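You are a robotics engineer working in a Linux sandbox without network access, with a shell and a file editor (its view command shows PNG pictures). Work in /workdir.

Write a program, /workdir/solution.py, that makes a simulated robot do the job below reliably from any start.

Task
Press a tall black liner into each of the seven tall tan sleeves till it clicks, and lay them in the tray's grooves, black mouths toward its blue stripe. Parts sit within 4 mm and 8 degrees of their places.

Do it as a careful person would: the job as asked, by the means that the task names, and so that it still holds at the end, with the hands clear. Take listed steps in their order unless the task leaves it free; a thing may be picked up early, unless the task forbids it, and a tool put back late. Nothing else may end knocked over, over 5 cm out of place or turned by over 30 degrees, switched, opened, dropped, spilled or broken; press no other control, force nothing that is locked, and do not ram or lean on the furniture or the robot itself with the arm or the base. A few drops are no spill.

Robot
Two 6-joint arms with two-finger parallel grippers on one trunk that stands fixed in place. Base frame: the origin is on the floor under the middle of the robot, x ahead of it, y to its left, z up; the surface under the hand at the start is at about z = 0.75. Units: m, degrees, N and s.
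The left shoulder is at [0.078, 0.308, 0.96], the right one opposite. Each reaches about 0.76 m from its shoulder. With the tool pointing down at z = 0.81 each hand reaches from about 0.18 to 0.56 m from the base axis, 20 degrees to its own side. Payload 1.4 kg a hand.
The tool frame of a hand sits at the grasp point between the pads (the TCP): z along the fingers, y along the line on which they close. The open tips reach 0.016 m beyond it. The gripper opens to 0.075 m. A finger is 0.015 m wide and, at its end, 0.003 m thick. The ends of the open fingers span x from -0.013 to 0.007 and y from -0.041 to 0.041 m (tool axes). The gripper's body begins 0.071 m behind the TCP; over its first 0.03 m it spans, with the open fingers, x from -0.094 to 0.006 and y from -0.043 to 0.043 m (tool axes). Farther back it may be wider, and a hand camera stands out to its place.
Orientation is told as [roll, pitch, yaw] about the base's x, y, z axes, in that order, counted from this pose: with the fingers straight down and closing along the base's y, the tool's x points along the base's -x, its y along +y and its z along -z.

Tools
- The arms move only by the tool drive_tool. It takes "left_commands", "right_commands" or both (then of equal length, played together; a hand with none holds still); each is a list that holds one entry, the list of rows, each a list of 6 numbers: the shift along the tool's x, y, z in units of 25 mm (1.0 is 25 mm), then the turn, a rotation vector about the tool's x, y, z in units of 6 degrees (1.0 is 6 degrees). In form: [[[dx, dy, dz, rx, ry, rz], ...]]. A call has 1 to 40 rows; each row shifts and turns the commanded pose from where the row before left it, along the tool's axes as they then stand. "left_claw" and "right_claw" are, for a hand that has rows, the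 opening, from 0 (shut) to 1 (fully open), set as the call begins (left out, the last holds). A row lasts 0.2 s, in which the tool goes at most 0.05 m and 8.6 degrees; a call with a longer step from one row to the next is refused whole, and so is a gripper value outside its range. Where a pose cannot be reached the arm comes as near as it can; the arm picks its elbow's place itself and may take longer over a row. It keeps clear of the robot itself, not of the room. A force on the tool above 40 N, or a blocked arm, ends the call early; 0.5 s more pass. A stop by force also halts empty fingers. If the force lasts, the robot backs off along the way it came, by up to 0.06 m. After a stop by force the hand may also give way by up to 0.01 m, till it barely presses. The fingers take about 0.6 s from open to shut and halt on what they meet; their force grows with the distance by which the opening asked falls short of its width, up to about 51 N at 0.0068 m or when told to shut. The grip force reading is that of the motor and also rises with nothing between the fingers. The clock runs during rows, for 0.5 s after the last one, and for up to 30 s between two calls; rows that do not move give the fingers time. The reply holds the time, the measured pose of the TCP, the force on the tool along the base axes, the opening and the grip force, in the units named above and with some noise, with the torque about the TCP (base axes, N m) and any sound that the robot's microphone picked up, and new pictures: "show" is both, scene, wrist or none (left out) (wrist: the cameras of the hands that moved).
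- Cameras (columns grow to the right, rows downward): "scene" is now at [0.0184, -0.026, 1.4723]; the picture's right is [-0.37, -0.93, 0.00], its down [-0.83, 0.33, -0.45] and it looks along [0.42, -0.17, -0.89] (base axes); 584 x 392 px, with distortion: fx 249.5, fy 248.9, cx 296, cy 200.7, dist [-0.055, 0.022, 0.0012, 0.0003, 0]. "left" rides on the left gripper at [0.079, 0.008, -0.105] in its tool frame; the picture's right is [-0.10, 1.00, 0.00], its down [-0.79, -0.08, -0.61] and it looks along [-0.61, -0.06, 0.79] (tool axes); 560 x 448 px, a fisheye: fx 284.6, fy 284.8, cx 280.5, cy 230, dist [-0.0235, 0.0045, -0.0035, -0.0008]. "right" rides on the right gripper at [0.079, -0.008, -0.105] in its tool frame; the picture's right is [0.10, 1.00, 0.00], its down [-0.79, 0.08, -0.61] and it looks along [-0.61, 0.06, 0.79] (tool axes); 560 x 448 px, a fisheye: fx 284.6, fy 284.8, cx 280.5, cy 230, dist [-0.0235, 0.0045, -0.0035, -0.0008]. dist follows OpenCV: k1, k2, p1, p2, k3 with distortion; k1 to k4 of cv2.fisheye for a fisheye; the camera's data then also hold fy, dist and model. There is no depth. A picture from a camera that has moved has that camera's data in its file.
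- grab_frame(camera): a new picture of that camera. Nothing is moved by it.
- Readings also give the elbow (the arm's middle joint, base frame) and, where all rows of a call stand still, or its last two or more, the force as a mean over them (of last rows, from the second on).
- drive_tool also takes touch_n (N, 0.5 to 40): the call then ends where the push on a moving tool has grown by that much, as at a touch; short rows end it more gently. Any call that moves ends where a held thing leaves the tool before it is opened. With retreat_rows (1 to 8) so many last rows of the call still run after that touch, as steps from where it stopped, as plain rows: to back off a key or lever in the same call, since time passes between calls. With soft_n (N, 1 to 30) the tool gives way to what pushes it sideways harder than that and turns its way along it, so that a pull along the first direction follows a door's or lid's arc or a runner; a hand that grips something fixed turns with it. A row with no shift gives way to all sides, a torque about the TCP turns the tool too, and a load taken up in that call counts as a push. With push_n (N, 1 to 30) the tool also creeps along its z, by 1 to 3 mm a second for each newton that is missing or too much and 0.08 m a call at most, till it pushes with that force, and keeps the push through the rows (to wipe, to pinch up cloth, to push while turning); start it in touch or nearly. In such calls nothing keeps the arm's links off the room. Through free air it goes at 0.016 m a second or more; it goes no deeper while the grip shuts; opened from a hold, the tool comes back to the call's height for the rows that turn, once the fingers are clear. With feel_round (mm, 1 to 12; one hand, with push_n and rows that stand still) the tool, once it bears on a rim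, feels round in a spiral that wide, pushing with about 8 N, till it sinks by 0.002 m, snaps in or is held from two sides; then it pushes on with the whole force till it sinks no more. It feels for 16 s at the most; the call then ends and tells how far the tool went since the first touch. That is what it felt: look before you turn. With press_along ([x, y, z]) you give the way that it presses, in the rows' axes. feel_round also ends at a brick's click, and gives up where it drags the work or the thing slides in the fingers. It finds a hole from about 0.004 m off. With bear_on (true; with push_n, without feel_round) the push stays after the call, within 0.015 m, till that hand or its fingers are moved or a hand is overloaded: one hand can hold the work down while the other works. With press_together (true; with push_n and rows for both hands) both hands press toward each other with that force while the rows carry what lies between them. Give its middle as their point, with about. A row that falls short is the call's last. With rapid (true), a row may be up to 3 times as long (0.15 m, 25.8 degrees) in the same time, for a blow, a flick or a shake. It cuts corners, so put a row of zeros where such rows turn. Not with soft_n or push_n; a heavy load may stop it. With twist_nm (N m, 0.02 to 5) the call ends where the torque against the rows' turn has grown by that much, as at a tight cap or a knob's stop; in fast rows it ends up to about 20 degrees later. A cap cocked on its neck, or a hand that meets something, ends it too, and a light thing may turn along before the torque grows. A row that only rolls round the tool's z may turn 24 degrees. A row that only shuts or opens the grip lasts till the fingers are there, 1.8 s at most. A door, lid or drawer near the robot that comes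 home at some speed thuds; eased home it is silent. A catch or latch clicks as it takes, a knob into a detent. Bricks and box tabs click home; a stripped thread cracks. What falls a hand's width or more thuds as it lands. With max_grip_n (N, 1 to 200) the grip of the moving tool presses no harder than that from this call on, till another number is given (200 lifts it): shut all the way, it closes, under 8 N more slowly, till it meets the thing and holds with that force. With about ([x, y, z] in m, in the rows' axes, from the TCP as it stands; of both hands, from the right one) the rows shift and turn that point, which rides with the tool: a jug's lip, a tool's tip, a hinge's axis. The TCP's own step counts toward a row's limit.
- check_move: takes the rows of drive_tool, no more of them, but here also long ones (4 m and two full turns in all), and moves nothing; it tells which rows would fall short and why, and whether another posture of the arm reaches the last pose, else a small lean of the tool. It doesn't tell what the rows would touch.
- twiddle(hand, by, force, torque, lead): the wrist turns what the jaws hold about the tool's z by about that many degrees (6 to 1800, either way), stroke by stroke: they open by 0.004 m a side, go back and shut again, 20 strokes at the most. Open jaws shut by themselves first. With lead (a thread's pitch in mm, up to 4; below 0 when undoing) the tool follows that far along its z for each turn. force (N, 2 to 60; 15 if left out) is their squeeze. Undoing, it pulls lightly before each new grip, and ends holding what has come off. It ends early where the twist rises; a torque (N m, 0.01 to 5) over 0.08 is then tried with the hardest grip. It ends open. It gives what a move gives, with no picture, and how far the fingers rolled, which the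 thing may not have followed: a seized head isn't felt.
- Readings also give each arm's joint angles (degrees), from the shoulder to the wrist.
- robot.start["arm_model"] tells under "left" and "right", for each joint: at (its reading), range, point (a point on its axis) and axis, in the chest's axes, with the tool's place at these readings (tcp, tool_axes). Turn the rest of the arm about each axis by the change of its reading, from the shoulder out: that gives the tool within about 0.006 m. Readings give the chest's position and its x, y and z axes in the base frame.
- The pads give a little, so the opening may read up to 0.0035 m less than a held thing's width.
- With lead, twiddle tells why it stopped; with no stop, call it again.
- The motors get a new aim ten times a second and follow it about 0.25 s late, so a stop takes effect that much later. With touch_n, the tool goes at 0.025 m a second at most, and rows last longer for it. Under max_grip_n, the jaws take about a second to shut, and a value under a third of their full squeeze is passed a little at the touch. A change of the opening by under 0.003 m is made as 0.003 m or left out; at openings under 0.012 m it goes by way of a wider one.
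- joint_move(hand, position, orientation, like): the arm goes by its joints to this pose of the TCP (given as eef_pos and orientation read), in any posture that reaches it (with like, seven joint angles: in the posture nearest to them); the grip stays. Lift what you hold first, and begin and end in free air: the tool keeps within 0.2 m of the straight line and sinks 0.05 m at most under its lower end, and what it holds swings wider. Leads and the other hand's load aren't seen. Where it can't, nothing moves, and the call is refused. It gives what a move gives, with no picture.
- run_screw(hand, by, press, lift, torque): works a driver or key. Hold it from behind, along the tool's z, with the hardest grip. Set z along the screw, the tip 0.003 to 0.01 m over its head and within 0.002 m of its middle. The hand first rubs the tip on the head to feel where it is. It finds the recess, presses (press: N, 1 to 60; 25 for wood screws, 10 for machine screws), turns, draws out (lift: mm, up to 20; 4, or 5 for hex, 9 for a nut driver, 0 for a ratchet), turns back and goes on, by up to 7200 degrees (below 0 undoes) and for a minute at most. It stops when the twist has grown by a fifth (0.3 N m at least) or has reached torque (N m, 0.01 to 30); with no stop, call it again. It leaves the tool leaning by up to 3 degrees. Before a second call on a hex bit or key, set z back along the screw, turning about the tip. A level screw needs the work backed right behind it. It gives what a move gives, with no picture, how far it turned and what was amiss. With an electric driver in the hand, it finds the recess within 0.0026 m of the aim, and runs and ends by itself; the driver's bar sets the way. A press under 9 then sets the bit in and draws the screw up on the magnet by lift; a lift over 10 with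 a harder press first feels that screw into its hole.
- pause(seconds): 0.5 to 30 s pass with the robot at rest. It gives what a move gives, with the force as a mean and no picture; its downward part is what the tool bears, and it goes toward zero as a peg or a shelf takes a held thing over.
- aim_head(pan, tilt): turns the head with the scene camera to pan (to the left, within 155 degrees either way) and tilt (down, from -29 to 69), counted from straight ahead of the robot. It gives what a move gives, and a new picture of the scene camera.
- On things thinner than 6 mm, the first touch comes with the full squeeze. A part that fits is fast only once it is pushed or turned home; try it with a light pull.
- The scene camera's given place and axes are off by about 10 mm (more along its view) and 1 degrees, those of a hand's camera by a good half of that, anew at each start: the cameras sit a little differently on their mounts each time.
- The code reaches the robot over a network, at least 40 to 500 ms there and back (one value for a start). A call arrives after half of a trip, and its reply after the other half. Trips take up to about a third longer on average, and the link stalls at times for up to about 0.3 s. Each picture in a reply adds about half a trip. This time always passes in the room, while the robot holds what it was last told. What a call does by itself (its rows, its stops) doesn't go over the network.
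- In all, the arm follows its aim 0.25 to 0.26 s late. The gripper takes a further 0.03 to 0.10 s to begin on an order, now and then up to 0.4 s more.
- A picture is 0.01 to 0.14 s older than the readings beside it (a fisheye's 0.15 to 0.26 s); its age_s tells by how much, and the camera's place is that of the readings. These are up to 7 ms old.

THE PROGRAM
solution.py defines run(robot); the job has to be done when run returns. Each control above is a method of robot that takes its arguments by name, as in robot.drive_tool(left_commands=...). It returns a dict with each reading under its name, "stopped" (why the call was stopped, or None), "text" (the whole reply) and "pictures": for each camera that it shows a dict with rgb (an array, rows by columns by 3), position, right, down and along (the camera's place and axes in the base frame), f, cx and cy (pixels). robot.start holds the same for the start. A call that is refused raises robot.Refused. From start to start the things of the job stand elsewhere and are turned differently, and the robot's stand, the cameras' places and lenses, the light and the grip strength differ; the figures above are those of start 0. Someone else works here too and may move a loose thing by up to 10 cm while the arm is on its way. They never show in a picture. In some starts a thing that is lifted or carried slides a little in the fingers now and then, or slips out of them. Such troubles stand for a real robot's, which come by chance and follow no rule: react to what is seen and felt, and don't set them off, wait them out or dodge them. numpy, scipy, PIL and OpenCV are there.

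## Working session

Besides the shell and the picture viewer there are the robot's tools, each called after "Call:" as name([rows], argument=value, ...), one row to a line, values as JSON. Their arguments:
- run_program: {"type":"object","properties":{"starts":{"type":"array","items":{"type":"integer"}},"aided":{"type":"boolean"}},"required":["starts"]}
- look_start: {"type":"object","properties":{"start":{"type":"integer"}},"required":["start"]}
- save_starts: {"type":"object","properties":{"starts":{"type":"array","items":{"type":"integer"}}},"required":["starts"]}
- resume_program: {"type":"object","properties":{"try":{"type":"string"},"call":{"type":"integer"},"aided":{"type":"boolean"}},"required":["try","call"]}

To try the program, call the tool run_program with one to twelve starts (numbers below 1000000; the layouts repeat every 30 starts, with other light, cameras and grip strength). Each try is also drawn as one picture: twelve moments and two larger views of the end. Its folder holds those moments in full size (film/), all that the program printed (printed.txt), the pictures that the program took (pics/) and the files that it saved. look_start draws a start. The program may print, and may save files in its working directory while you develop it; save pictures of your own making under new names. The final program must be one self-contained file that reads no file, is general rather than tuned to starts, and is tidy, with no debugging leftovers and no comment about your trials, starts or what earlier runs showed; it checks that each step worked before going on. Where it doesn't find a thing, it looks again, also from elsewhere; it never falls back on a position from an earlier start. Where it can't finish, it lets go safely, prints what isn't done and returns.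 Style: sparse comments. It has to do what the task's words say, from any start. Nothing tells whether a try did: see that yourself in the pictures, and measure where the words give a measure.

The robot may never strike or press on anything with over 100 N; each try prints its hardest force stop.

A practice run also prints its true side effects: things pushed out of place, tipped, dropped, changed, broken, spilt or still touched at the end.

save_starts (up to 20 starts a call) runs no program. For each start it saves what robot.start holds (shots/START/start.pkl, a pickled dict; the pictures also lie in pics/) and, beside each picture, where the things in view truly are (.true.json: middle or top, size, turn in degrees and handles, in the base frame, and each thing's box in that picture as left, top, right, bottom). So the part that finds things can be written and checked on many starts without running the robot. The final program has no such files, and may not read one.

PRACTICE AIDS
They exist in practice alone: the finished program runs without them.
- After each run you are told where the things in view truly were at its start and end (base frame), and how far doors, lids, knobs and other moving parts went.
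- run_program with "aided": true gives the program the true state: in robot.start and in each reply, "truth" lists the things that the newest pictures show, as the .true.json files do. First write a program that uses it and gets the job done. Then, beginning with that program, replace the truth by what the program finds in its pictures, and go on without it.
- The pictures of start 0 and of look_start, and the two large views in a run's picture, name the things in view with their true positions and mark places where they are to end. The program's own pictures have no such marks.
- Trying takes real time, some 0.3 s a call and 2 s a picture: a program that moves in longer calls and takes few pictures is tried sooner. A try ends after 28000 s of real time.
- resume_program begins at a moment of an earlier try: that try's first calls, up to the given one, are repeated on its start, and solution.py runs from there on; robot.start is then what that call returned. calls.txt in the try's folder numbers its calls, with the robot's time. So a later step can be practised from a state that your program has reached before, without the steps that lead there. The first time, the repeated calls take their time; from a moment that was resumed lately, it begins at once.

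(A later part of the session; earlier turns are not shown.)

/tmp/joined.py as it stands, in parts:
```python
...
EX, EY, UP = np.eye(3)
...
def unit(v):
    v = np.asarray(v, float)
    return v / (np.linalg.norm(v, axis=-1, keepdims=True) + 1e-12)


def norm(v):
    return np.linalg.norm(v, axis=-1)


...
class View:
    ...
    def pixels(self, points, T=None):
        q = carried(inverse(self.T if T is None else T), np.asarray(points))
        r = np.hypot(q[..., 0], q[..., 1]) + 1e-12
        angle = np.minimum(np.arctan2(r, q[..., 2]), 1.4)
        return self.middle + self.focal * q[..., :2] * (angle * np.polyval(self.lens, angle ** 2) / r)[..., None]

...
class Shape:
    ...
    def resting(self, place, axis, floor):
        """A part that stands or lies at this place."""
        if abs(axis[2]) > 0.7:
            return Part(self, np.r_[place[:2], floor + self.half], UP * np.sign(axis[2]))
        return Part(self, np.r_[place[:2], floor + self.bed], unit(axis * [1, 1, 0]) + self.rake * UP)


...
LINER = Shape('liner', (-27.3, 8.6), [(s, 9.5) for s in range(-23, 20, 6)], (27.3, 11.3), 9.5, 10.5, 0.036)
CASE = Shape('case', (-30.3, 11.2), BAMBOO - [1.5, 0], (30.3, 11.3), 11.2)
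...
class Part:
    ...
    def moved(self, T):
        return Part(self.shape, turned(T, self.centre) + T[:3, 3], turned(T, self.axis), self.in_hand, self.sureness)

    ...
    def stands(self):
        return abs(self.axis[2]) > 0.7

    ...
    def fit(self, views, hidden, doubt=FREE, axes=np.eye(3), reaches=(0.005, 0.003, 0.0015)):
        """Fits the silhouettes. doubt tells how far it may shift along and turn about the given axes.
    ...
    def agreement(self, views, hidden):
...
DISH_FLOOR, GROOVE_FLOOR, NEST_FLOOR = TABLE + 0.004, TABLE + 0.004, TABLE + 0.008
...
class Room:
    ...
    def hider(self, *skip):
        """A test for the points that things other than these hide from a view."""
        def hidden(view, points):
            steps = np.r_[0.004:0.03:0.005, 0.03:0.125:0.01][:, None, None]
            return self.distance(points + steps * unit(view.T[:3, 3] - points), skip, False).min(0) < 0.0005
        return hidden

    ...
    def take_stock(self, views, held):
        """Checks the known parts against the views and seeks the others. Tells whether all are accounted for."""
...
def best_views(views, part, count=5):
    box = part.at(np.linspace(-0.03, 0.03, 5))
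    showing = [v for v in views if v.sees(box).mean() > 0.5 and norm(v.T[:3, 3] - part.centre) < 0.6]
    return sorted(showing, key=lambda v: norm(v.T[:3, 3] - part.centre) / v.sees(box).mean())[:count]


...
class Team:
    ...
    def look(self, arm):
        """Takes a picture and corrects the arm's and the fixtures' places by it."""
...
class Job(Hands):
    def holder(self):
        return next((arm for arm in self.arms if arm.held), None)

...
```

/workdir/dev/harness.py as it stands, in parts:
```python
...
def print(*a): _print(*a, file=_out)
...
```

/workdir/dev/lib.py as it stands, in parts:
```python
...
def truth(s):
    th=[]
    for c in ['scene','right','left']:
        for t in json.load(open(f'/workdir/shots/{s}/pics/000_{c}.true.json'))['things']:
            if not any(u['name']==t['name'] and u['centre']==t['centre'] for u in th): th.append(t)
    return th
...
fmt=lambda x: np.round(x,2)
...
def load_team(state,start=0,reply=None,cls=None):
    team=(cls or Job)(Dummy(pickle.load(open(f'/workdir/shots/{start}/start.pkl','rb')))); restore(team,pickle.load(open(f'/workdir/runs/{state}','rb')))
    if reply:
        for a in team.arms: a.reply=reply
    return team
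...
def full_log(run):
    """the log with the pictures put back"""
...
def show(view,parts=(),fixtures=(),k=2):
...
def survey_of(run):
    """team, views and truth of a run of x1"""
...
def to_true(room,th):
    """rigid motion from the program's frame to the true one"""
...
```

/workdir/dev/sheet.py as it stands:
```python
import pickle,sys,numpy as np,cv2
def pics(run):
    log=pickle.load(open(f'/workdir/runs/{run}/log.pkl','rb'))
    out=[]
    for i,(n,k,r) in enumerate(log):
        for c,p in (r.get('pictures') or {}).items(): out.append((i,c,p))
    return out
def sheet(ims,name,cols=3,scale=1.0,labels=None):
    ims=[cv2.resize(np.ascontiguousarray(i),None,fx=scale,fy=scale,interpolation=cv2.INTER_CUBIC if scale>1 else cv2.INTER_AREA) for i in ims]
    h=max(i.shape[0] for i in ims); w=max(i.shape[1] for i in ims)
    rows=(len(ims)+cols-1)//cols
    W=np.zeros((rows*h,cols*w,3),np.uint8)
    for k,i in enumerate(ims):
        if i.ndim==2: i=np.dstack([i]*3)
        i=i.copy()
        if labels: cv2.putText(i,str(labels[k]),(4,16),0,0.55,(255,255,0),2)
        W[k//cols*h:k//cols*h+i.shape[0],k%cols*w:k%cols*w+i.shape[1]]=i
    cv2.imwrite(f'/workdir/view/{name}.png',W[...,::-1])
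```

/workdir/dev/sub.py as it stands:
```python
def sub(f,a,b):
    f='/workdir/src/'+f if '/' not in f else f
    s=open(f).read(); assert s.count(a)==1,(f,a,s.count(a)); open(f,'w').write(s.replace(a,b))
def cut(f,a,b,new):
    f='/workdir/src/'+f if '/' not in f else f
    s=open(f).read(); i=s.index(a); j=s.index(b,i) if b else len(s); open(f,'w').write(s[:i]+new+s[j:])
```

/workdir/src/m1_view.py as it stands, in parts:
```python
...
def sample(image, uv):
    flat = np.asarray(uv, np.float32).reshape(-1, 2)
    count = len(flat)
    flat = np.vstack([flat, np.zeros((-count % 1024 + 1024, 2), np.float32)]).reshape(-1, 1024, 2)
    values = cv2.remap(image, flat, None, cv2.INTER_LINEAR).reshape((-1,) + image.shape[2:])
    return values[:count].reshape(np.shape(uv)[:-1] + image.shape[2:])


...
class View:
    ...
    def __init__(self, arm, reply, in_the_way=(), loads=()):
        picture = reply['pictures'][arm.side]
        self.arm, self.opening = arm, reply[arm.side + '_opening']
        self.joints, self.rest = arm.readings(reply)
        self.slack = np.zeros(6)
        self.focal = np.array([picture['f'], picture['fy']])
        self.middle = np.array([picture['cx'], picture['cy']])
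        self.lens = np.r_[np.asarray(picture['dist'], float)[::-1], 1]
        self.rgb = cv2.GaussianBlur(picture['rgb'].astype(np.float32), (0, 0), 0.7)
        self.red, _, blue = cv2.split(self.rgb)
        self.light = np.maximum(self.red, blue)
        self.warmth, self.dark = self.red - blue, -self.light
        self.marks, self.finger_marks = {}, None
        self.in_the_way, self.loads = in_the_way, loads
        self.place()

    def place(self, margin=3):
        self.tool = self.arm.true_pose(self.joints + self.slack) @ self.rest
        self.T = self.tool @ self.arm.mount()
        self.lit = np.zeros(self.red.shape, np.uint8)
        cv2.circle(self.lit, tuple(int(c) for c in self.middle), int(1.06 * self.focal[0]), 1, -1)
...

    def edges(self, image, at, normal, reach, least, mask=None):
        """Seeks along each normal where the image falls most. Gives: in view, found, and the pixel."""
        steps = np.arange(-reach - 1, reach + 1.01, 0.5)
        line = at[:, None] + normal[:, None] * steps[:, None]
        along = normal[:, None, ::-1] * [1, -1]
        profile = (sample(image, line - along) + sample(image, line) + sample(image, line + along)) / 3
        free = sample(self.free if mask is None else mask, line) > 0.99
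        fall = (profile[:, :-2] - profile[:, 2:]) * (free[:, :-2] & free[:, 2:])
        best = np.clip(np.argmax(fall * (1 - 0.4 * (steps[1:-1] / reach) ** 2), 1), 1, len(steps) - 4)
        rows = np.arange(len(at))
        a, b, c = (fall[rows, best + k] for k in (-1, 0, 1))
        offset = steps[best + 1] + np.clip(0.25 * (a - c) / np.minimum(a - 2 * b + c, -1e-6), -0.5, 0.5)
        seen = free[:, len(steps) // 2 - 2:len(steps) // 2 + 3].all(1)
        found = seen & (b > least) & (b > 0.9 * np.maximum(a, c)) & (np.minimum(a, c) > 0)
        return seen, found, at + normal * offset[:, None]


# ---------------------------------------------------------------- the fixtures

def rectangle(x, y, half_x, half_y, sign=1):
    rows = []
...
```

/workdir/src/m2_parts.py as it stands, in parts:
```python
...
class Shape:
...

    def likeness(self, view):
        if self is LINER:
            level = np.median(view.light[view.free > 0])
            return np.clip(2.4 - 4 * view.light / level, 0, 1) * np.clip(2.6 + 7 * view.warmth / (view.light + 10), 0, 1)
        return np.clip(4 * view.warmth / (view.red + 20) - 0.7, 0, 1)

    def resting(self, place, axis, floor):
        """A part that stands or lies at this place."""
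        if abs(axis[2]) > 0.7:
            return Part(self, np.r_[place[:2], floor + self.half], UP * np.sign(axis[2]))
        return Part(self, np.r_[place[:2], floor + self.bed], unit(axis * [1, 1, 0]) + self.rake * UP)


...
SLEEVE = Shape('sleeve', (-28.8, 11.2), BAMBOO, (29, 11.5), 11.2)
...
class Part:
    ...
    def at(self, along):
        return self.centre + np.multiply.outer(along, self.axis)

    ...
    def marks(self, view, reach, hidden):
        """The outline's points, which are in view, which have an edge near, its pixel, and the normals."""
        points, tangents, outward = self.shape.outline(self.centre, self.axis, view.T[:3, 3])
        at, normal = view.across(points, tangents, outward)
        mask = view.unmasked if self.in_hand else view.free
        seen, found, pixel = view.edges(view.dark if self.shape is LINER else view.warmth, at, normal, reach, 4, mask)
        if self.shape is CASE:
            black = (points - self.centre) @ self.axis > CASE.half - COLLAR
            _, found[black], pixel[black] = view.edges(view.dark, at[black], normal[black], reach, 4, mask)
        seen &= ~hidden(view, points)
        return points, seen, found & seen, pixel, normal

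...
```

```bash
cd /workdir; cat runs/025_start0/out.txt | cut -c1-220 | head -230
```

```text
--- step at call 29 clock 127.4 cpu 0
[29] deliver 0.11 [434.61, -97.53, 787.0] [0.0, 0.0, 1.0] [11.94, 43.6, 7.62, 38.05, 31.18, 91.19]
[31] look right {0: 199, 2: 20} [-0.02, -0.05, -0.01, 0.16, -0.15, -0.2] 
[31] held True [0.6, 1.0] [-2.61, -0.06, 18.61] [0.53, -0.01, -0.85]
[32] look right {0: 185, 2: 24} [-0.19, -0.11, -0.05, 0.1, -0.15, -0.3] 
[32] held True [0.5, 1.0] [-2.58, -0.05, 18.32] [0.53, -0.01, -0.85]
[39] entry [-2.52, 0.12, 4.7] [-0.79, -0.37, 0.14] [-0.15, -0.22, -0.15] [-0.58, -0.14, -4.57] [-1.03, -0.22, -4.63]
[41] look right {0: 187, 2: 21} [-0.19, 0.01, 0.02, 0.03, -0.17, -0.06] 
[41] held True [0.6, 1.0] [-2.73, -0.06, 18.34] [0.53, -0.01, -0.85]
[46] entry [-4.08, -0.75, 4.71] [-3.96, -1.12, -0.91] [-0.88, -0.44, -1.65] [-1.42, -0.49, -5.9] [-1.73, -0.45, -5.96]
[49] look right {0: 214, 2: 26} [-0.05, 0.0, 0.02, -0.01, -0.02, 0.03] 
[49] confirmed sleeve [1.0, 1.0] [0.37, 0.23, 0.07] 0.6666667
      truth sleeve [0.43, -0.09, 0.787] tilt 0 yaw 40.0
      truth r rack [0.44, -0.275, 0.758] tilt 0 yaw -90.0
--- step at call 49 clock 180.8 cpu 2
[49] fetch 1.7 right liner [392.96, -455.09, 760.51] [-0.99, 0.13, 0.06] grip [-0.79, -0.0, -0.62] [10.42, 0.0, 15.67] 0.02 [-28.1, 21.57, 48.31, -13.26, 11.22, -18.43]
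[50] look right {1: 133} [0.13, -0.0, -0.02, 0.01, 0.0, 0.01] 
[50] confirmed liner [1.0, 0.86] [-0.11, -1.64, 0.04] 0.9134406
[54] down [1.56, -1.67, 1.46]
[55] closed 0.02
[56] look right {1: 133} [0.06, -0.0, -0.0, -0.01, 0.01, -0.01] 
[56] held True [0.46, 1.0] [-7.95, -0.01, 17.1] [0.8, 0.0, -0.6]
      truth  liner [0.396, -0.449, 0.808] tilt 88 yaw 2.0
--- step at call 56 clock 196.0 cpu 3
[56] deliver 0.3 [434.8, -97.41, 827.3] [0.0, 0.0, 1.0] [53.8, 45.13, 8.56, 38.59, -53.28, -85.57]
[58] look right {0: 87, 1: 142, 2: 9} [0.01, 0.01, 0.08, 0.19, 0.08, 0.28] 
[58] held True [0.5, 1.0] [-8.08, -0.03, 17.71] [0.8, 0.0, -0.6]
[59] look right {0: 87, 1: 142, 2: 10} [0.03, -0.0, 0.06, 0.1, 0.04, 0.15] 
[59] held True [0.46, 1.0] [-8.02, 0.01, 17.55] [0.8, 0.0, -0.6]
[64] entry [-4.05, -0.8, 5.06] [-4.47, 0.97, -1.25] [5.05, -2.58, -7.41] [1.29, 0.08, -11.37] [-0.19, -0.63, -18.09]
[67] look right {0: 64, 1: 142, 2: 24} [0.17, 0.02, 0.01, 0.05, 0.1, 0.14] 
[67] confirmed case [0.77, 0.75] [-0.48, 0.11, 0.04] 0.6666667
      truth  liner [0.43, -0.09, 0.793] tilt 0 yaw 144.0
--- step at call 67 clock 224.4 cpu 4
[69] look right {0: 129, 1: 71, 2: 27} [0.03, -0.0, -0.02, 0.07, -0.16, -0.12] 
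[69] confirmed case [0.71, 0.65] [0.2, -0.62, 0.0] 0.6666667
[74] down [0.01, -0.86, -1.99]
[77] pressed 12 [0.3, -0.5, 13.1] {'snap'}
--- step at call 79 clock 249.5 cpu 4
[79] fetch 7.67 right case [434.33, -98.04, 788.35] [0.01, -0.01, 1.0] grip [-0.87, -0.0, -0.5] [11.36, 0.0, 25.3] 0.02 [17.25, 25.81, 48.08, -36.63, 37.1, -24.54]
[80] look right {2: 28} [0.08, -0.01, -0.06, -0.08, 0.03, 0.02] 
[80] confirmed case [0.71, 0.75] [0.4, 1.49, 0.12] 0.6666667
[84] down [0.19, -0.32, -1.1]
[85] closed 0.02
[86] look right {2: 32} [0.04, 0.03, -0.04, -0.05, -0.05, -0.01] 
[86] held False [0.71, 0.3] [16.39, 0.0, 22.93] [-0.87, -0.0, -0.5]
      truth sleeve [0.43, -0.091, 0.83] tilt 1 yaw 39.0
      truth  liner [0.43, -0.091, 0.834] tilt 1 yaw 144.0
--- step at call 86 clock 266.5 cpu 5
[86] deliver 5.25 [324.0, -356.0, 761.5] [-0.17, -0.98, 0.0] [-39.3, 37.48, 30.08, 38.09, 24.17, 56.33]
[88] look right {0: 74, 1: 120} [0.03, 0.01, -0.02, -0.1, 0.01, 0.01] 
[88] held True [0.71, 1.0] [16.27, -0.02, 21.74] [-0.86, 0.0, -0.5]
[89] look right {0: 66, 1: 107} [0.04, -0.01, -0.01, -0.07, -0.01, 0.0] 
[89] held True [0.71, 1.0] [16.26, -0.05, 21.77] [-0.86, -0.0, -0.5]
[93] down [0.07, -0.18, -1.47]
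[96] look right {0: 78, 1: 122} [-0.11, -0.01, -0.02, -0.05, -0.08, 0.01] 
[96] confirmed case [1.0, 1.0] [-0.17, -0.2, 0.14] 0.8
      truth sleeve [0.324, -0.35, 0.762] tilt 90 yaw 171.0
      truth  liner [0.324, -0.355, 0.762] tilt 90 yaw -9.0
--- step at call 96 clock 290.8 cpu 6
[96] fetch 2.02 right case [323.83, -356.2, 761.64] [-0.17, -0.99, -0.0] grip [-0.94, -0.0, 0.34] [11.9, 0.0, 0.12] 0.02 [9.77, 27.96, 40.61, 27.53, -19.39, -70.31]
[98] look right {1: 73} [0.09, -0.02, -0.02, -0.01, 0.18, 0.0] 
[98] confirmed case [1.0, 1.0] [0.12, -1.06, 0.15] 0.6666667
[102] down [1.34, 0.11, 0.94]
[103] closed 0.02
[104] look right {0: 42, 1: 79} [0.19, -0.02, -0.05, -0.04, 0.28, 0.01] 
[104] held True [0.54, 1.0] [-3.29, 0.0, 9.44] [0.94, -0.0, 0.33]
      truth sleeve [0.327, -0.349, 0.809] tilt 90 yaw 171.0
      truth  liner [0.326, -0.354, 0.809] tilt 90 yaw -8.0
--- step at call 104 clock 311.0 cpu 7
[104] deliver 1.64 [241.26, -133.22, 769.5] [-1.0, 0.04, 0.0] [32.27, 34.72, 26.33, 45.09, 10.7, 32.09]
[105] look right {0: 198, 1: 26} [-0.12, -0.06, -0.09, -0.06, -0.12, 0.0] 
[105] held True [0.54, 0.93] [-3.49, -0.03, 9.5] [0.94, -0.0, 0.33]
[106] look right {0: 198} [-0.09, -0.08, -0.07, -0.01, -0.08, -0.01] 
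[106] held True [0.5, 0.71] [-1.96, 0.01, 5.44] [0.79, 0.0, 0.62]
[109] down [0.77, -0.88, -8.74]
[112] look right {0: 191} [-0.08, 0.0, -0.02, -0.07, -0.04, 0.04] 
[112] confirmed case [1.0, 0.86] [-3.52, 0.75, 0.09] 0.8
      truth sleeve [0.235, -0.128, 0.769] tilt 83 yaw 100.0
      truth  liner [0.349, -0.128, 0.76] tilt 88 yaw -53.0
      truth  liner [0.231, -0.128, 0.77] tilt 83 yaw -94.0
--- step at call 112 clock 331.8 cpu 8
no case can be reached; looking again
[114] look right {1: 142, 2: 32} [-0.07, 0.01, -0.02, -0.11, -0.06, 0.01] 
[115] look right {0: 143, 1: 135, 2: 32} [0.04, -0.04, -0.05, -0.04, 0.06, -0.14] 
[116] look right {1: 138} [-0.06, -0.0, 0.0, 0.05, -0.18, -0.01] 
[118] look left {} [0.0, 0.0, 0.0, 0.0, 0.0, 0.0] 
[119] look left {0: 208, 1: 135, 2: 32} [0.05, 0.0, -0.0, -0.04, 0.03, -0.0] 
[120] look left {0: 216, 1: 142, 2: 32} [0.11, -0.03, -0.09, -0.12, -0.02, -0.17] 
surveyed 1 [('s', 515, 120), ('s', 513, 174), ('s', 513, 12), ('s', 441, 157), ('s', 511, 66), ('s', 441, 93), ('l', 495, -74), ('l', 335, -224), ('l', 526, -148), ('l', 522, -358), ('l', 589, -356), ('c', 238, -132), ('
--- step at call 120 clock 362.4 cpu 11
[120] fetch 2.6 right case [237.54, -131.58, 769.64] [-0.99, 0.04, 0.1] grip [-0.94, -0.0, 0.34] [11.9, 0.0, 9.12] 0.02 [32.3, 37.91, 23.86, 49.87, 13.85, 30.82]
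[122] look right {0: 194} [-0.11, -0.04, -0.08, -0.09, -0.04, 0.05] 
[122] confirmed case [1.0, 1.0] [0.07, -0.02, -0.0] 0.6666667
[126] down [-0.86, 1.05, -0.55]
[127] closed 0.02
[128] look right {0: 190} [-0.06, -0.01, -0.05, -0.08, 0.0, 0.03] 
[128] held True [0.39, 0.91] [-12.46, -0.04, 7.36] [0.93, 0.0, 0.36]
      truth sleeve [0.237, -0.128, 0.813] tilt 83 yaw 100.0
      truth  liner [0.232, -0.128, 0.814] tilt 83 yaw -93.0
--- step at call 128 clock 380.8 cpu 12
[128] deliver 1.34 [241.71, -87.88, 769.5] [-1.0, 0.04, 0.0] [39.52, 38.1, 20.13, 47.66, 13.54, 38.37]
[129] look right {0: 195, 1: 28} [-0.04, -0.05, -0.06, -0.02, 0.02, -0.04] 
[129] held True [0.43, 1.0] [-13.04, -0.03, 7.45] [0.94, 0.0, 0.33]
[130] look right {0: 195} [-0.02, 0.01, -0.01, -0.1, 0.05, 0.0] 
[130] held True [0.43, 1.0] [-12.87, -0.01, 6.9] [0.95, -0.0, 0.31]
[133] down [0.25, -1.02, -0.33]
[136] look right {0: 198, 1: 41} [-0.07, 0.0, -0.02, -0.02, -0.08, -0.1] 
[136] confirmed case [0.86, 0.96] [0.86, 0.36, -0.04] 0.6666667
      truth sleeve [0.239, -0.082, 0.766] tilt 90 yaw 89.0
      truth  liner [0.234, -0.082, 0.766] tilt 90 yaw -91.0
--- step at call 136 clock 393.1 cpu 13
[136] fetch 0.51 right sleeve [513.45, 12.48, 783.45] [0.0, -0.0, 1.0] grip [-0.5, -0.0, -0.87] [7.56, 0.0, 20.11] 0.02 [22.91, 64.57, -33.34, 51.35, 29.76, 103.79]
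[137] look right {0: 139, 2: 11} [0.02, -0.04, 0.03, 0.18, 0.05, -0.24] 
[137] confirmed sleeve [1.0, 1.0] [0.15, 0.54, 0.0] 0.6666667
[143] down [-1.32, -2.53, -1.77]
[144] closed 0.02
[145] look right {0: 140, 2: 16} [-0.05, -0.03, 0.03, 0.15, -0.02, -0.15] 
[145] held True [0.5, 1.0] [-3.1, -0.03, 19.55] [0.51, -0.0, -0.86]
      truth sleeve [0.505, 0.02, 0.825] tilt 1 yaw -88.0
--- step at call 145 clock 411.1 cpu 15
[145] deliver 0.11 [434.63, -97.53, 787.0] [0.0, 0.0, 1.0] [12.17, 43.52, 7.95, 37.81, 30.87, 91.37]
[146] look right {0: 189, 2: 20} [0.07, 0.04, 0.07, 0.1, -0.08, -0.09] 
[146] held True [0.6, 1.0] [-2.19, -0.03, 17.86] [0.52, -0.0, -0.86]
[147] look right {0: 177, 2: 21} [0.07, 0.02, 0.06, 0.11, -0.09, -0.14] 
[147] held True [0.6, 1.0] [-1.93, -0.03, 17.22] [0.52, -0.0, -0.85]
[153] entry [-4.58, 0.1, 5.19] [-4.02, 0.16, 3.67] [2.15, 0.53, -1.39] [-0.01, 0.04, -5.17] [0.02, 0.02, -5.52]
[156] look right {0: 212, 2: 26} [0.0, 0.01, 0.06, 0.07, 0.02, -0.09] 
[156] confirmed sleeve [1.0, 1.0] [0.18, 0.75, 0.07] 0.6666667
--- step at call 156 clock 433.1 cpu 17
[156] fetch 2.22 left liner [334.84, -224.11, 760.48] [0.09, 1.0, 0.04] grip [-0.79, -0.0, -0.62] [10.42, 0.0, 15.67] 0.02 [-57.2, 63.5, -31.47, 31.05, -20.81, 36.43]
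[158] look left {0: 116, 1: 138, 2: 5} [0.11, 0.02, 0.03, 0.04, 0.1, -0.04] 
[158] confirmed liner [1.0, 1.0] [0.22, -0.77, -0.0] 0.8797191
[162] down [-0.31, -0.31, 2.03]
[163] closed 0.02
[164] look left {0: 119, 1: 137, 2: 5} [-0.02, 0.03, 0.04, 0.03, 0.03, 0.04] 
[164] held True [0.36, 1.0] [-7.86, 0.01, 15.04] [0.8, -0.0, -0.6]
      truth  liner [0.331, -0.218, 0.808] tilt 88 yaw -131.0
--- step at call 164 clock 454.6 cpu 18
[164] deliver 0.76 [434.72, -97.16, 827.3] [0.0, 0.0, 1.0] [-28.72, 62.3, -24.39, 43.61, -52.15, -100.02]
[166] look left {0: 214, 1: 142, 2: 12} [-0.08, -0.02, 0.06, 0.17, 0.12, 0.26] 
[166] held True [0.41, 1.0] [-7.75, 0.02, 15.03] [0.8, -0.0, -0.61]
[167] look left {0: 206, 1: 134, 2: 13} [-0.05, -0.04, 0.03, 0.1, 0.09, 0.19] 
[167] held True [0.45, 1.0] [-7.81, 0.02, 15.12] [0.8, -0.01, -0.61]
[172] entry [-3.78, 0.04, 4.76] [-3.66, -0.04, -3.93] [4.78, -0.34, -7.34] [1.25, -0.95, -14.29] [-1.46, -0.25, -19.26]
[175] look left {0: 213, 1: 142, 2: 26} [-0.06, 0.03, 0.05, 0.09, 0.04, 0.13] 
[175] confirmed case [0.79, 0.69] [0.75, 3.25, 0.03] 0.6666667
--- step at call 175 clock 484.7 cpu 19
[177] look right {0: 126, 1: 74, 2: 26} [-0.09, -0.06, -0.01, 0.16, -0.2, -0.01] 
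[177] confirmed case [0.71, 0.75] [-0.29, -3.14, 0.0] 0.6666667
[181] down [0.72, -0.87, -2.97]
[188] pressed 28 [-2.3, -1.4, 27.2] {'snap'}
--- step at call 190 clock 514.5 cpu 19
[190] fetch 6.78 right case [435.11, -97.43, 788.34] [-0.0, -0.0, 1.0] grip [-0.71, -0.0, -0.71] [11.76, 0.0, 26.25] 0.02 [52.62, 45.6, 10.24, 34.15, -45.34, -87.81]
[192] look right {0: 74, 1: 142, 2: 26} [0.07, 0.05, 0.08, 0.09, 0.01, 0.17] 
[192] confirmed case [0.79, 0.91] [-1.06, 1.37, 0.0] 0.6666667
[196] down [0.02, -0.3, 0.57]
[197] closed 0.02
[198] look right {0: 78, 1: 142, 2: 10} [0.11, 0.05, 0.06, 0.07, 0.05, 0.16] 
[198] held True [0.6, 1.0] [-2.62, 0.01, 33.57] [0.47, 0.0, -0.88]
      truth  liner [0.431, -0.089, 0.836] tilt 1 yaw 71.0
--- step at call 198 clock 535.0 cpu 20
[198] deliver inf [245.47, 1.63, 769.5] [-1.0, 0.04, 0.0] [87.02, 31.85, 36.49, 16.16, -61.78, 85.92]
no place for the case; looking again
[201] look left {0: 216, 2: 30} [-0.06, -0.01, 0.01, -0.05, -0.05, 0.05] 
[202] look left {0: 208, 1: 82, 2: 32} [0.06, 0.0, -0.0, -0.08, 0.04, -0.02] 
[203] look left {} [0.0, 0.0, 0.0, 0.0, 0.0, 0.0] 
[204] look left {0: 214, 1: 142, 2: 23} [0.08, 0.01, 0.05, 0.15, 0.11, 0.01] 
[205] look left {0: 216, 1: 142, 2: 32} [-0.06, 0.01, 0.02, 0.07, 0.03, 0.1] 
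[206] look left {1: 55, 2: 32} [0.06, -0.04, -0.05, -0.14, 0.05, -0.07] 
surveyed 2 [('s', 516, 120), ('s', 514, 174), ('s', 442, 157), ('s', 511, 66), ('s', 441, 93), ('l', 496, -74), ('l', 526, -148), ('l', 523, -359), ('l', 590, -357), ('l', 353, -134), ('c', 241, -86)]
      truth sleeve [0.279, -0.401, 1.025] tilt 57 yaw 84.0
      truth  liner [0.276, -0.399, 1.028] tilt 57 yaw -105.0
--- step at call 206 clock 568.5 cpu 23
[206] deliver inf [244.92, 1.46, 769.5] [-1.0, 0.04, 0.0] [87.12, 31.8, 36.58, 16.17, -61.78, 85.98]
no place for the case; looking again
[207] look left {0: 214, 1: 142, 2: 32} [-0.01, -0.03, -0.06, -0.14, -0.05, -0.08] 
[208] look left {0: 149, 1: 142, 2: 32} [0.09, -0.05, -0.06, -0.09, 0.04, -0.05] 
[209] look left {0: 103, 1: 142, 2: 32} [0.07, -0.02, 0.0, 0.08, 0.09, 0.02] 
[210] look left {0: 213, 1: 142, 2: 27} [-0.06, 0.02, 0.06, 0.18, 0.06, 0.07] 
[212] look left {0: 75, 1: 76, 2: 20} [0.01, 0.04, -0.03, -0.21, 0.02, -0.14] 
[213] look left {} [0.0, 0.0, 0.0, 0.0, 0.0, 0.0] 
surveyed 2 [('s', 516, 121), ('s', 514, 175), ('s', 441, 158), ('s', 512, 67), ('s', 441, 93), ('l', 496, -74), ('l', 526, -148), ('l', 523, -359), ('l', 589, -356), ('l', 353, -134), ('c', 242, -86)]
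--- step at call 213 clock 598.5 cpu 26
[213] deliver inf [244.94, 1.74, 769.5] [-1.0, 0.04, 0.0] [87.12, 31.88, 36.43, 16.35, -61.79, 86.1]
no place for the case; looking again
[214] look left {0: 164, 1: 142, 2: 32} [-0.06, -0.02, -0.04, -0.1, -0.07, -0.03] 
[215] look left {0: 120, 1: 142, 2: 32} [0.06, -0.06, -0.05, 0.01, 0.04, -0.06] 
[216] look left {0: 142, 1: 142, 2: 32} [0.02, -0.01, -0.01, -0.03, 0.03, 0.1] 
[217] look left {0: 190, 1: 136, 2: 32} [0.01, 0.01, 0.03, 0.11, 0.05, 0.06] 
[218] look left {1: 46, 2: 5} [-0.06, -0.03, -0.03, -0.09, -0.14, -0.05] 
[219] look left {} [0.0, 0.0, 0.0, 0.0, 0.0, 0.0] 
surveyed 2 [('s', 516, 121), ('s', 513, 175), ('s', 441, 158), ('s', 512, 67), ('s', 441, 94), ('l', 496, -74), ('l', 526, -148), ('l', 523, -359), ('l', 590, -356), ('l', 353, -134), ('c', 242, -86)]
--- step at call 219 clock 624.1 cpu 29
[219] deliver inf [244.97, 1.52, 769.5] [-1.0, 0.04, 0.0] [87.11, 31.81, 36.56, 16.18, -61.78, 85.98]
no place for the case; looking again
[220] look left {0: 210, 1: 104, 2: 32} [-0.09, 0.01, 0.04, 0.07, -0.06, 0.1] 
[221] look left {0: 216, 2: 22} [-0.04, -0.01, 0.02, -0.01, -0.04, 0.02] 
[222] look left {} [0.0, 0.0, 0.0, 0.0, 0.0, 0.0] 
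[223] look left {0: 198, 1: 142, 2: 32} [0.18, 0.01, 0.02, 0.1, 0.16, -0.01] 
[224] look left {0: 46, 1: 138, 2: 32} [0.08, -0.05, -0.03, -0.02, 0.03, -0.08] 
[225] look left {0: 212, 1: 142, 2: 25} [-0.1, 0.05, 0.08, 0.19, 0.01, 0.12] 
surveyed 2 [('s', 516, 120), ('s', 516, 173), ('s', 442, 157), ('s', 511, 67), ('s', 441, 93), ('l', 496, -74), ('l', 526, -148), ('l', 523, -359), ('l', 590, -356), ('l', 353, -134), ('c', 241, -86)]
--- step at call 225 clock 647.8 cpu 33
[225] deliver inf [244.8, 1.3, 769.5] [-1.0, 0.04, 0.0] [87.14, 31.75, 36.68, 16.06, -61.78, 85.92]
no place for the case; looking again
[226] look left {0: 213, 1: 142, 2: 23} [0.01, -0.26, -0.18, -0.34, -0.25, 0.04] 
[227] look left {1: 95, 2: 32} [-0.05, -0.02, -0.04, -0.1, -0.05, -0.03] 
[228] look left {0: 208, 1: 116, 2: 32} [0.06, -0.02, -0.05, -0.14, -0.09, -0.22] 
[229] look left {0: 71, 1: 142, 2: 31} [-0.08, -0.04, -0.05, -0.06, -0.18, -0.11] 
[230] look left {0: 197, 1: 142, 2: 32} [0.13, 0.02, 0.03, 0.07, 0.16, -0.01] 
[231] look left {0: 134, 1: 76, 2: 32} [0.11, -0.03, -0.01, 0.01, 0.17, -0.05] 
surveyed 2 [('s', 516, 120), ('s', 513, 175), ('s', 441, 158), ('s', 511, 67), ('s', 441, 93), ('l', 496, -74), ('l', 526, -148), ('l', 523, -358), ('l', 589, -356), ('l', 353, -134), ('c', 241, -86)]
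--- step at call 231 clock 676.3 cpu 36
[231] deliver inf [244.91, 1.38, 769.5] [-1.0, 0.04, 0.0] [87.12, 31.81, 36.55, 16.25, -61.79, 86.05]
no place for the case; looking again
[232] look left {1: 93, 2: 32} [0.02, -0.02, -0.03, -0.11, -0.01, -0.04] 
[233] look left {0: 216, 1: 142, 2: 25} [0.07, 0.05, 0.04, 0.03, 0.08, -0.07] 
[234] look left {0: 212, 1: 142, 2: 32} [0.03, -0.05, -0.05, -0.03, -0.03, -0.09] 
[235] look left {0: 97, 1: 142, 2: 32} [-0.11, -0.0, -0.03, -0.12, -0.17, -0.0] 
[236] look left {0: 216, 1: 119, 2: 32} [0.2, 0.01, -0.01, -0.0, 0.26, -0.04] 
[237] look left {} [0.0, 0.0, 0.0, 0.0, 0.0, 0.0] 
surveyed 2 [('s', 516, 121), ('s', 513, 175), ('s', 442, 158), ('s', 512, 67), ('s', 441, 93), ('l', 496, -74), ('l', 526, -148), ('l', 523, -359), ('l', 589, -356), ('l', 353, -134), ('c', 242, -86)]
--- step at call 237 clock 700.7 cpu 39
[237] deliver inf [244.79, 1.65, 769.5] [-1.0, 0.04, 0.0] [87.14, 31.85, 36.48, 16.31, -61.79, 86.08]
no place for the case; looking again
[238] look left {0: 62, 1: 142, 2: 32} [0.06, -0.02, -0.04, -0.1, -0.02, -0.09] 
[239] look left {0: 216, 1: 142, 2: 32} [0.02, -0.01, -0.03, -0.03, 0.01, 0.03] 
[240] look left {0: 216, 1: 101, 2: 32} [0.06, -0.03, -0.05, -0.12, -0.01, -0.18] 
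[241] look left {1: 142, 2: 32} [-0.09, 0.02, 0.0, -0.02, -0.04, 0.02] 
```

```bash
cd /workdir/dev; cat > r1.py <<'EOF'
# approximate replay of run 025: held estimates against the truth
from lib import *
log=full_log('025'); first=29
states=sorted(int(f.split('state')[-1][:-4]) for f in glob.glob('/workdir/runs/025_start0/state*.pkl'))
th=truth(0)
for s,e in zip(states,states[1:]):
    if s>200: break
    team=load_team(f'025_start0/state{s}.pkl')
    arm=team.holder()
    if not arm: continue
    for n in range(s,e):
        r=log[n-first][2]
        if arm.side not in r['pictures'] or 'rgb' not in r['pictures'][arm.side] or r[arm.side+'_opening']>0.026: continue
        for a in team.arms: a.reply=r
        v=team.look(arm); p=arm.held.moved(v.tool).moved(to_true(team.room,th))
        t=min([t for t in r['truth'] if ('liner' if p.shape is LINER else 'sleeve') in t['name'] and 'tall' in t['name']],key=lambda t:norm(p.centre-t['centre']))
        c=p.centre-(p.shape is CASE)*.0015*p.axis
        print(n,p.shape.name,'err',(c-t['centre'])*1e3,'tilt',fmt(np.degrees(np.arccos(p.axis[2]))),t['tilt'],t['foot_top_z'])
EOF
python r1.py
```

```text
31 sleeve err [-0.47 -0.15  3.15] tilt 15.72 14 [0.79, 0.854]
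32 sleeve err [-0.85 -0.11  3.41] tilt 15.75 14 [0.77, 0.834]
41 sleeve err [-0.62 -0.56  3.39] tilt 15.62 14 [0.771, 0.835]
56 liner err [ 2.6  -0.42  0.21] tilt 88.74 88 [0.796, 0.82]
58 liner err [-1.2  -0.31 -0.45] tilt 15.82 16 [0.838, 0.897]
59 liner err [-1.17  0.37  0.06] tilt 15.78 16 [0.825, 0.884]
86 case err [-0.3   0.86 -0.96] tilt 1.13 1 [0.8, 0.859]
88 case err [0.87 0.97 0.29] tilt 90.13 90 [0.781, 0.813]
89 case err [ 0.48  0.71 -0.1 ] tilt 90.21 90 [0.758, 0.79]
104 case err [ 0.39 -0.25  0.43] tilt 89.85 90 [0.793, 0.825]
105 case err [-0.33 -0.02  0.43] tilt 90.42 91 [0.79, 0.822]
106 case err [-0.23  0.62  0.42] tilt 90.01 90 [0.769, 0.801]
128 case err [-0.54 -0.35  1.  ] tilt 85.67 83 [0.794, 0.832]
129 case err [-0.69 -0.29  0.68] tilt 89.82 88 [0.787, 0.821]
130 case err [-0.7  -0.6   1.06] tilt 91.47 89 [0.767, 0.8]
145 sleeve err [-0.45 -0.12  3.22] tilt 1.05 1 [0.795, 0.854]
146 sleeve err [-0.14 -0.31  2.37] tilt 15.86 15 [0.79, 0.852]
147 sleeve err [ 0.09 -0.71  2.49] tilt 16.07 16 [0.773, 0.836]
164 liner err [ 1.09 -3.01  0.39] tilt 89.01 88 [0.795, 0.821]
166 liner err [ 0.66 -0.29 -0.14] tilt 16.02 15 [0.844, 0.903]
167 liner err [-0.12 -0.55 -0.03] tilt 16.11 15 [0.825, 0.884]
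198 case err [ 6.98 -6.54 -0.01] tilt 16.49 1 [0.802, 0.86]
```

```bash
cd /workdir/dev; cat > r2.py <<'EOF'
from lib import *
log=full_log('025'); first=29
ims=[];lab=[]
for s,n in((86,86),(104,106),(190,198),(67,67),(175,175),(175,177)):
    team=load_team(f'025_start0/state{s}.pkl'); r=log[n-first][2]
    arm=getattr(team,list(r['pictures'])[0])
    for a in team.arms: a.reply=r
    v=team.look(arm)
    p=arm.held.moved(v.tool) if arm.held else CASE.resting(team.room.nest.where,UP,NEST_FLOOR)
    u=v.pixels(p.centre[None])[0]; x,y=(np.array([559,447])-u).astype(int)-75
    img=show(v,[p],k=3)[3*y:3*y+450,3*x:3*x+450]; ims.append((255*(img/255.)**.7).astype(np.uint8)); lab.append(str(n))
    f=np.log(v.rgb[...,0]+8)-np.log(v.rgb[...,2]+8); f=cv2.resize(np.clip(128+f*128,0,255).astype(np.uint8),None,fx=3,fy=3)[::-1,::-1][3*y:3*y+450,3*x:3*x+450]
    ims.append(np.dstack([f]*3)); lab.append('')
sheet(ims,'a',4,1,lab)
EOF
python r2.py
```

```text
(no output)
```

View /workdir/view/a.png

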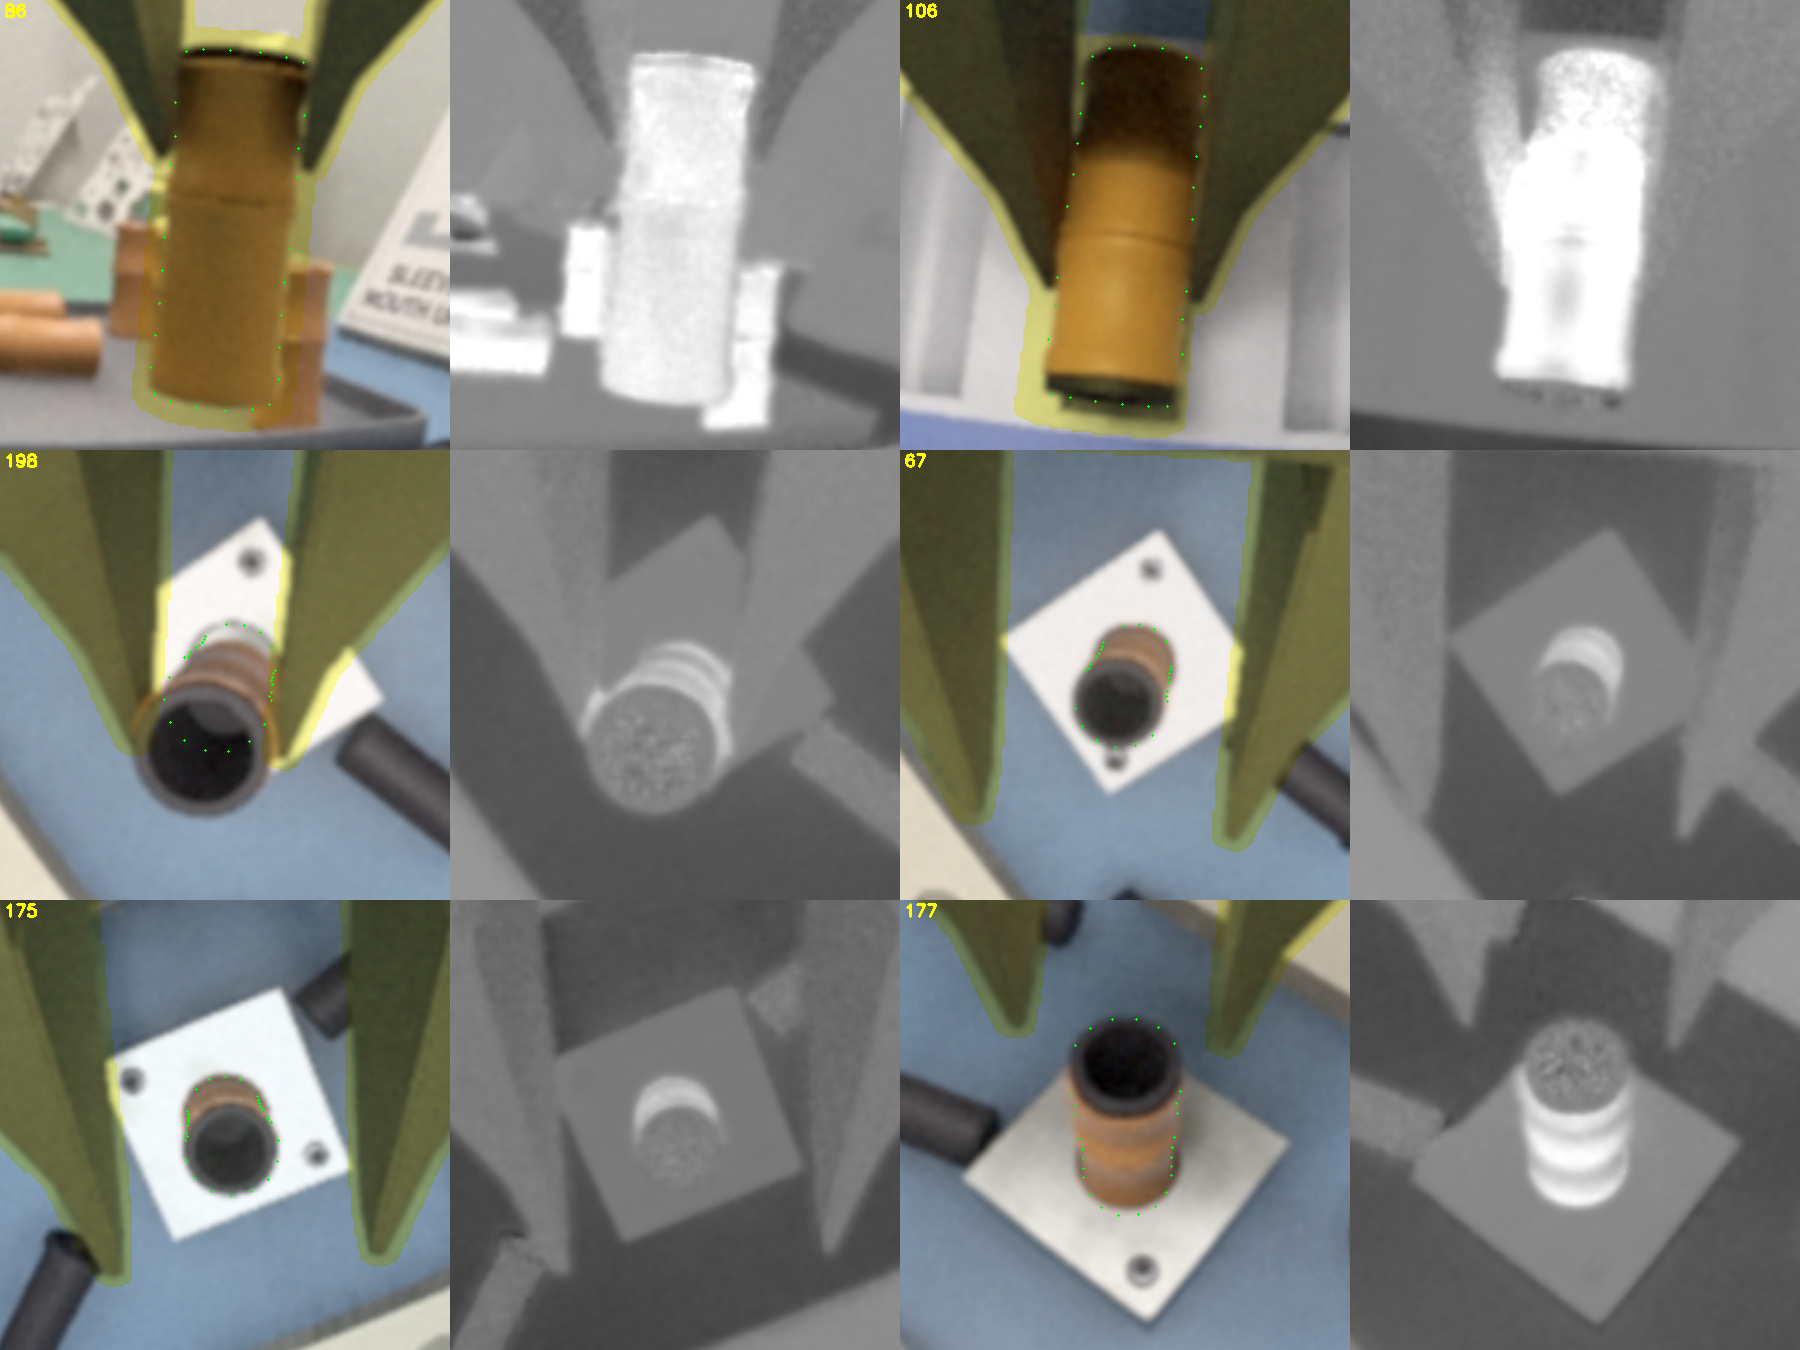

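```bash
cd /workdir/dev; cp -r ../src /workdir/src_v1; cat a9.py; cat > a10.py <<'EOF'
# survey against truth, all saved layouts, in parallel
from lib import *
from multiprocessing import Pool
def one(s):
    team,views,th=survey_of(f'023_start{s}'); room=team.room; room.parts=[]
    t=time.process_time(); ok=room.take_stock(views,None); t=time.process_time()-t
    T=to_true(room,th); rows=[]
    for p in room.parts:
        q=p.moved(T); u=min([u for u in th if 'tall' in u['name'] and ('liner' in u['name'])==(p.shape is LINER)],key=lambda u:norm(q.centre-u['centre']))
        ch=best_views(views,p); hid=room.hider(p)
        # single views, freely along the ray
        depth=[]
        for v in ch[:3]:
            r=p.moved(np.eye(4)); iv,sh=r.fit([v],hid,np.array([.02,.02,.02,.03,.03,.03]),reaches=(.002,.0015))
            if iv>.8: depth.append((r.centre-p.centre)@unit(v.T[:3,3]-p.centre)/norm(v.T[:3,3]-p.centre)*100)
        want=u['yaw']+(180 if p.shape is LINER else -90)
        ang=(np.degrees(np.arctan2(q.axis[1],q.axis[0]))-want+90)%180-90 if u['tilt']>45 else 0
        rows.append([s,(p.shape is LINER)*2+(not p.stands()),*((q.centre-u['centre'])*1e3),ang,p.agreement(ch,hid)[1],p.sureness,np.mean(depth) if depth else np.nan])
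    return ok,t,np.array(rows)
if __name__=='__main__':
    S=[2,3,4,5,6,8,9,10,11]
    R=Pool(5).map(one,S)
    print([r[0] for r in R],[round(r[1],1) for r in R])
    A=np.vstack([r[2] for r in R]); A=A[A[:,0]!=8]
    for k,n in((0,'standing sleeve'),(1,'lying sleeve'),(3,'lying liner')):
        B=A[A[:,1]==k]; print(n,len(B),'rms',np.sqrt((B[:,2:6]**2).mean(0)),'max',np.abs(B[:,2:6]).max(0),'share',fmt(B[:,6].mean()),fmt(B[:,6].min()),'sure',fmt(B[:,7].min()),'nearer %',fmt(np.nanmean(B[:,8])),fmt(np.nanstd(B[:,8])))
EOF
nproc; OMP_NUM_THREADS=1 python a10.py
```

```text
from lib import *
for s in [2,3,4,5,6,9,10,11]:
    team,views,th=survey_of(f'023_start{s}')
    room=team.room; room.parts=[]; t0=time.time(); room.take_stock(views,None)
    print(s,len(room.parts),round(time.time()-t0,1),' '.join(f'{n[-1]}:{e:.1f}/{a:.0f}/{t:.0f}' for n,e,a,t in compare(team.room,th)))
    print('    ',fmt([p.sureness for p in room.parts]))
2
[True, True, True, True, True, True, True, True, True] [3.7, 3.5, 3.7, 3.4, 3.7, 3.5, 3.3, 3.5, 3.3]
standing sleeve 40 rms [0.59 0.7  0.45 0.  ] max [1.19 1.36 0.72 0.  ] share 0.99 0.93 sure 0.84 nearer % 1.1 0.67
lying sleeve 16 rms [0.34 0.57 0.42 0.44] max [0.62 1.06 1.21 1.06] share 0.96 0.91 sure 0.11 nearer % -0.88 0.64
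lying liner 56 rms [ 0.58  0.52  0.5  19.17] max [ 1.45  1.46  0.87 82.92] share 0.94 0.78 sure 0.18 nearer % -1.1 0.61
```

```bash
cd /workdir/dev; cat > /tmp/e.py <<'EOF'
from sub import *
cut('m1_view.py',"    def edges(self, image","\n\n# ---------------------------------------------------------------- the fixtures",'''    def edges(self, image, at, normal, reach, least, mask=None, likeness=None):
        """Seeks along each normal where the image falls most or, given a likeness, where the colour changes most
        on leaving what is alike. Gives: in view, found, and the pixel."""
        steps = np.arange(-reach - 1, reach + 1.01, 0.5)
        line = at[:, None] + normal[:, None] * steps[:, None]
        along = normal[:, None, ::-1] * [1, -1]
        profile = (sample(image, line - along) + sample(image, line) + sample(image, line + along)) / 3
        free = sample(self.free if mask is None else mask, line) > 0.99
        fall, weight = profile[:, :-2] - profile[:, 2:], np.ones((len(at), len(steps) - 2))
        if likeness is not None:
            inner, outer = (sample(likeness, line[:, 1:-1] + d * normal[:, None]) for d in (-2.5, 2.5))
            fall, weight = norm(fall), inner * (1 - 0.8 * outer)
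        fall = fall * (free[:, :-2] & free[:, 2:])
        crest = fall >= 0.98 * cv2.dilate(fall, np.ones((1, 3), np.uint8))
        best = np.clip(np.argmax(fall * crest * weight * (1 - 0.4 * (steps[1:-1] / reach) ** 2), 1), 1, len(steps) - 4)
        rows = np.arange(len(at))
        a, b, c = (fall[rows, best + k] for k in (-1, 0, 1))
        offset = steps[best + 1] + np.clip(0.25 * (a - c) / np.minimum(a - 2 * b + c, -1e-6), -0.5, 0.5)
        seen = free[:, len(steps) // 2 - 2:len(steps) // 2 + 3].all(1)
        found = seen & (b * weight[rows, best] > least) & (b > 0.9 * np.maximum(a, c)) & (np.minimum(a, c) > 0)
        return seen, found, at + normal * offset[:, None]
''')
sub('m1_view.py','''        self.marks, self.finger_marks = {}, None
        self.in_the_way, self.loads = in_the_way, loads
        self.place()
''','''        self.marks, self.finger_marks = {}, None
        self.in_the_way, self.loads = in_the_way, loads
        self.place()
        level = np.median(self.light[self.free > 0])
        self.black = np.clip(2.8 - 3.5 * self.light / level, 0, 1) * np.clip(2.6 + 7 * self.warmth / (self.light + 10), 0, 1)
        self.tan = np.clip(4 * self.warmth / (self.red + 20) - 0.6, 0, 1)
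        self.either = np.maximum(self.black, self.tan)
''')
cut('m2_parts.py',"    def likeness(self","    def resting",'''    def likeness(self, view):
        return view.black if self is LINER else view.tan if self is SLEEVE else view.either

''')
cut('m2_parts.py',"        seen, found, pixel = view.edges(view.dark if","        seen &= ~hidden","        seen, found, pixel = view.edges(view.rgb, at, normal, reach, 3, mask, self.shape.likeness(view))\n")
EOF
python /tmp/e.py; OMP_NUM_THREADS=1 python a10.py
```

```text
[True, True, True, True, True, True, True, True, True] [2.8, 3.2, 3.1, 2.9, 3.1, 3.3, 3.5, 3.6, 3.3]
standing sleeve 40 rms [0.59 0.7  0.45 0.  ] max [1.19 1.36 0.72 0.  ] share 0.99 0.93 sure 0.84 nearer % 1.1 0.67
lying sleeve 16 rms [0.34 0.57 0.42 0.44] max [0.62 1.06 1.21 1.06] share 0.96 0.91 sure 0.11 nearer % -0.88 0.64
lying liner 56 rms [ 0.58  0.52  0.5  19.17] max [ 1.45  1.46  0.87 82.92] share 0.94 0.78 sure 0.18 nearer % -1.1 0.61Traceback (most recent call last):
  File "/tmp/e.py", line 1, in <module>
    from sub import *
ModuleNotFoundError: No module named 'sub'
```

```bash
cd /workdir/dev; cp /tmp/e.py ./_e.py; python _e.py; OMP_NUM_THREADS=1 python a10.py
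```

```text
[True, True, True, True, True, True, True, True, True] [3.6, 3.6, 3.8, 3.5, 3.9, 3.6, 3.5, 3.6, 3.2]
standing sleeve 40 rms [1.06 0.82 1.9  0.  ] max [2.24 1.69 4.56 0.  ] share 0.89 0.81 sure 0.83 nearer % 0.55 1.01
lying sleeve 16 rms [0.37 0.51 0.48 0.43] max [0.64 1.04 1.66 0.89] share 0.89 0.81 sure 0.11 nearer % -0.95 0.42
lying liner 56 rms [ 0.58  0.52  0.48 19.16] max [ 1.49  1.37  0.85 82.85] share 0.93 0.76 sure 0.19 nearer % -1.11 0.61
```

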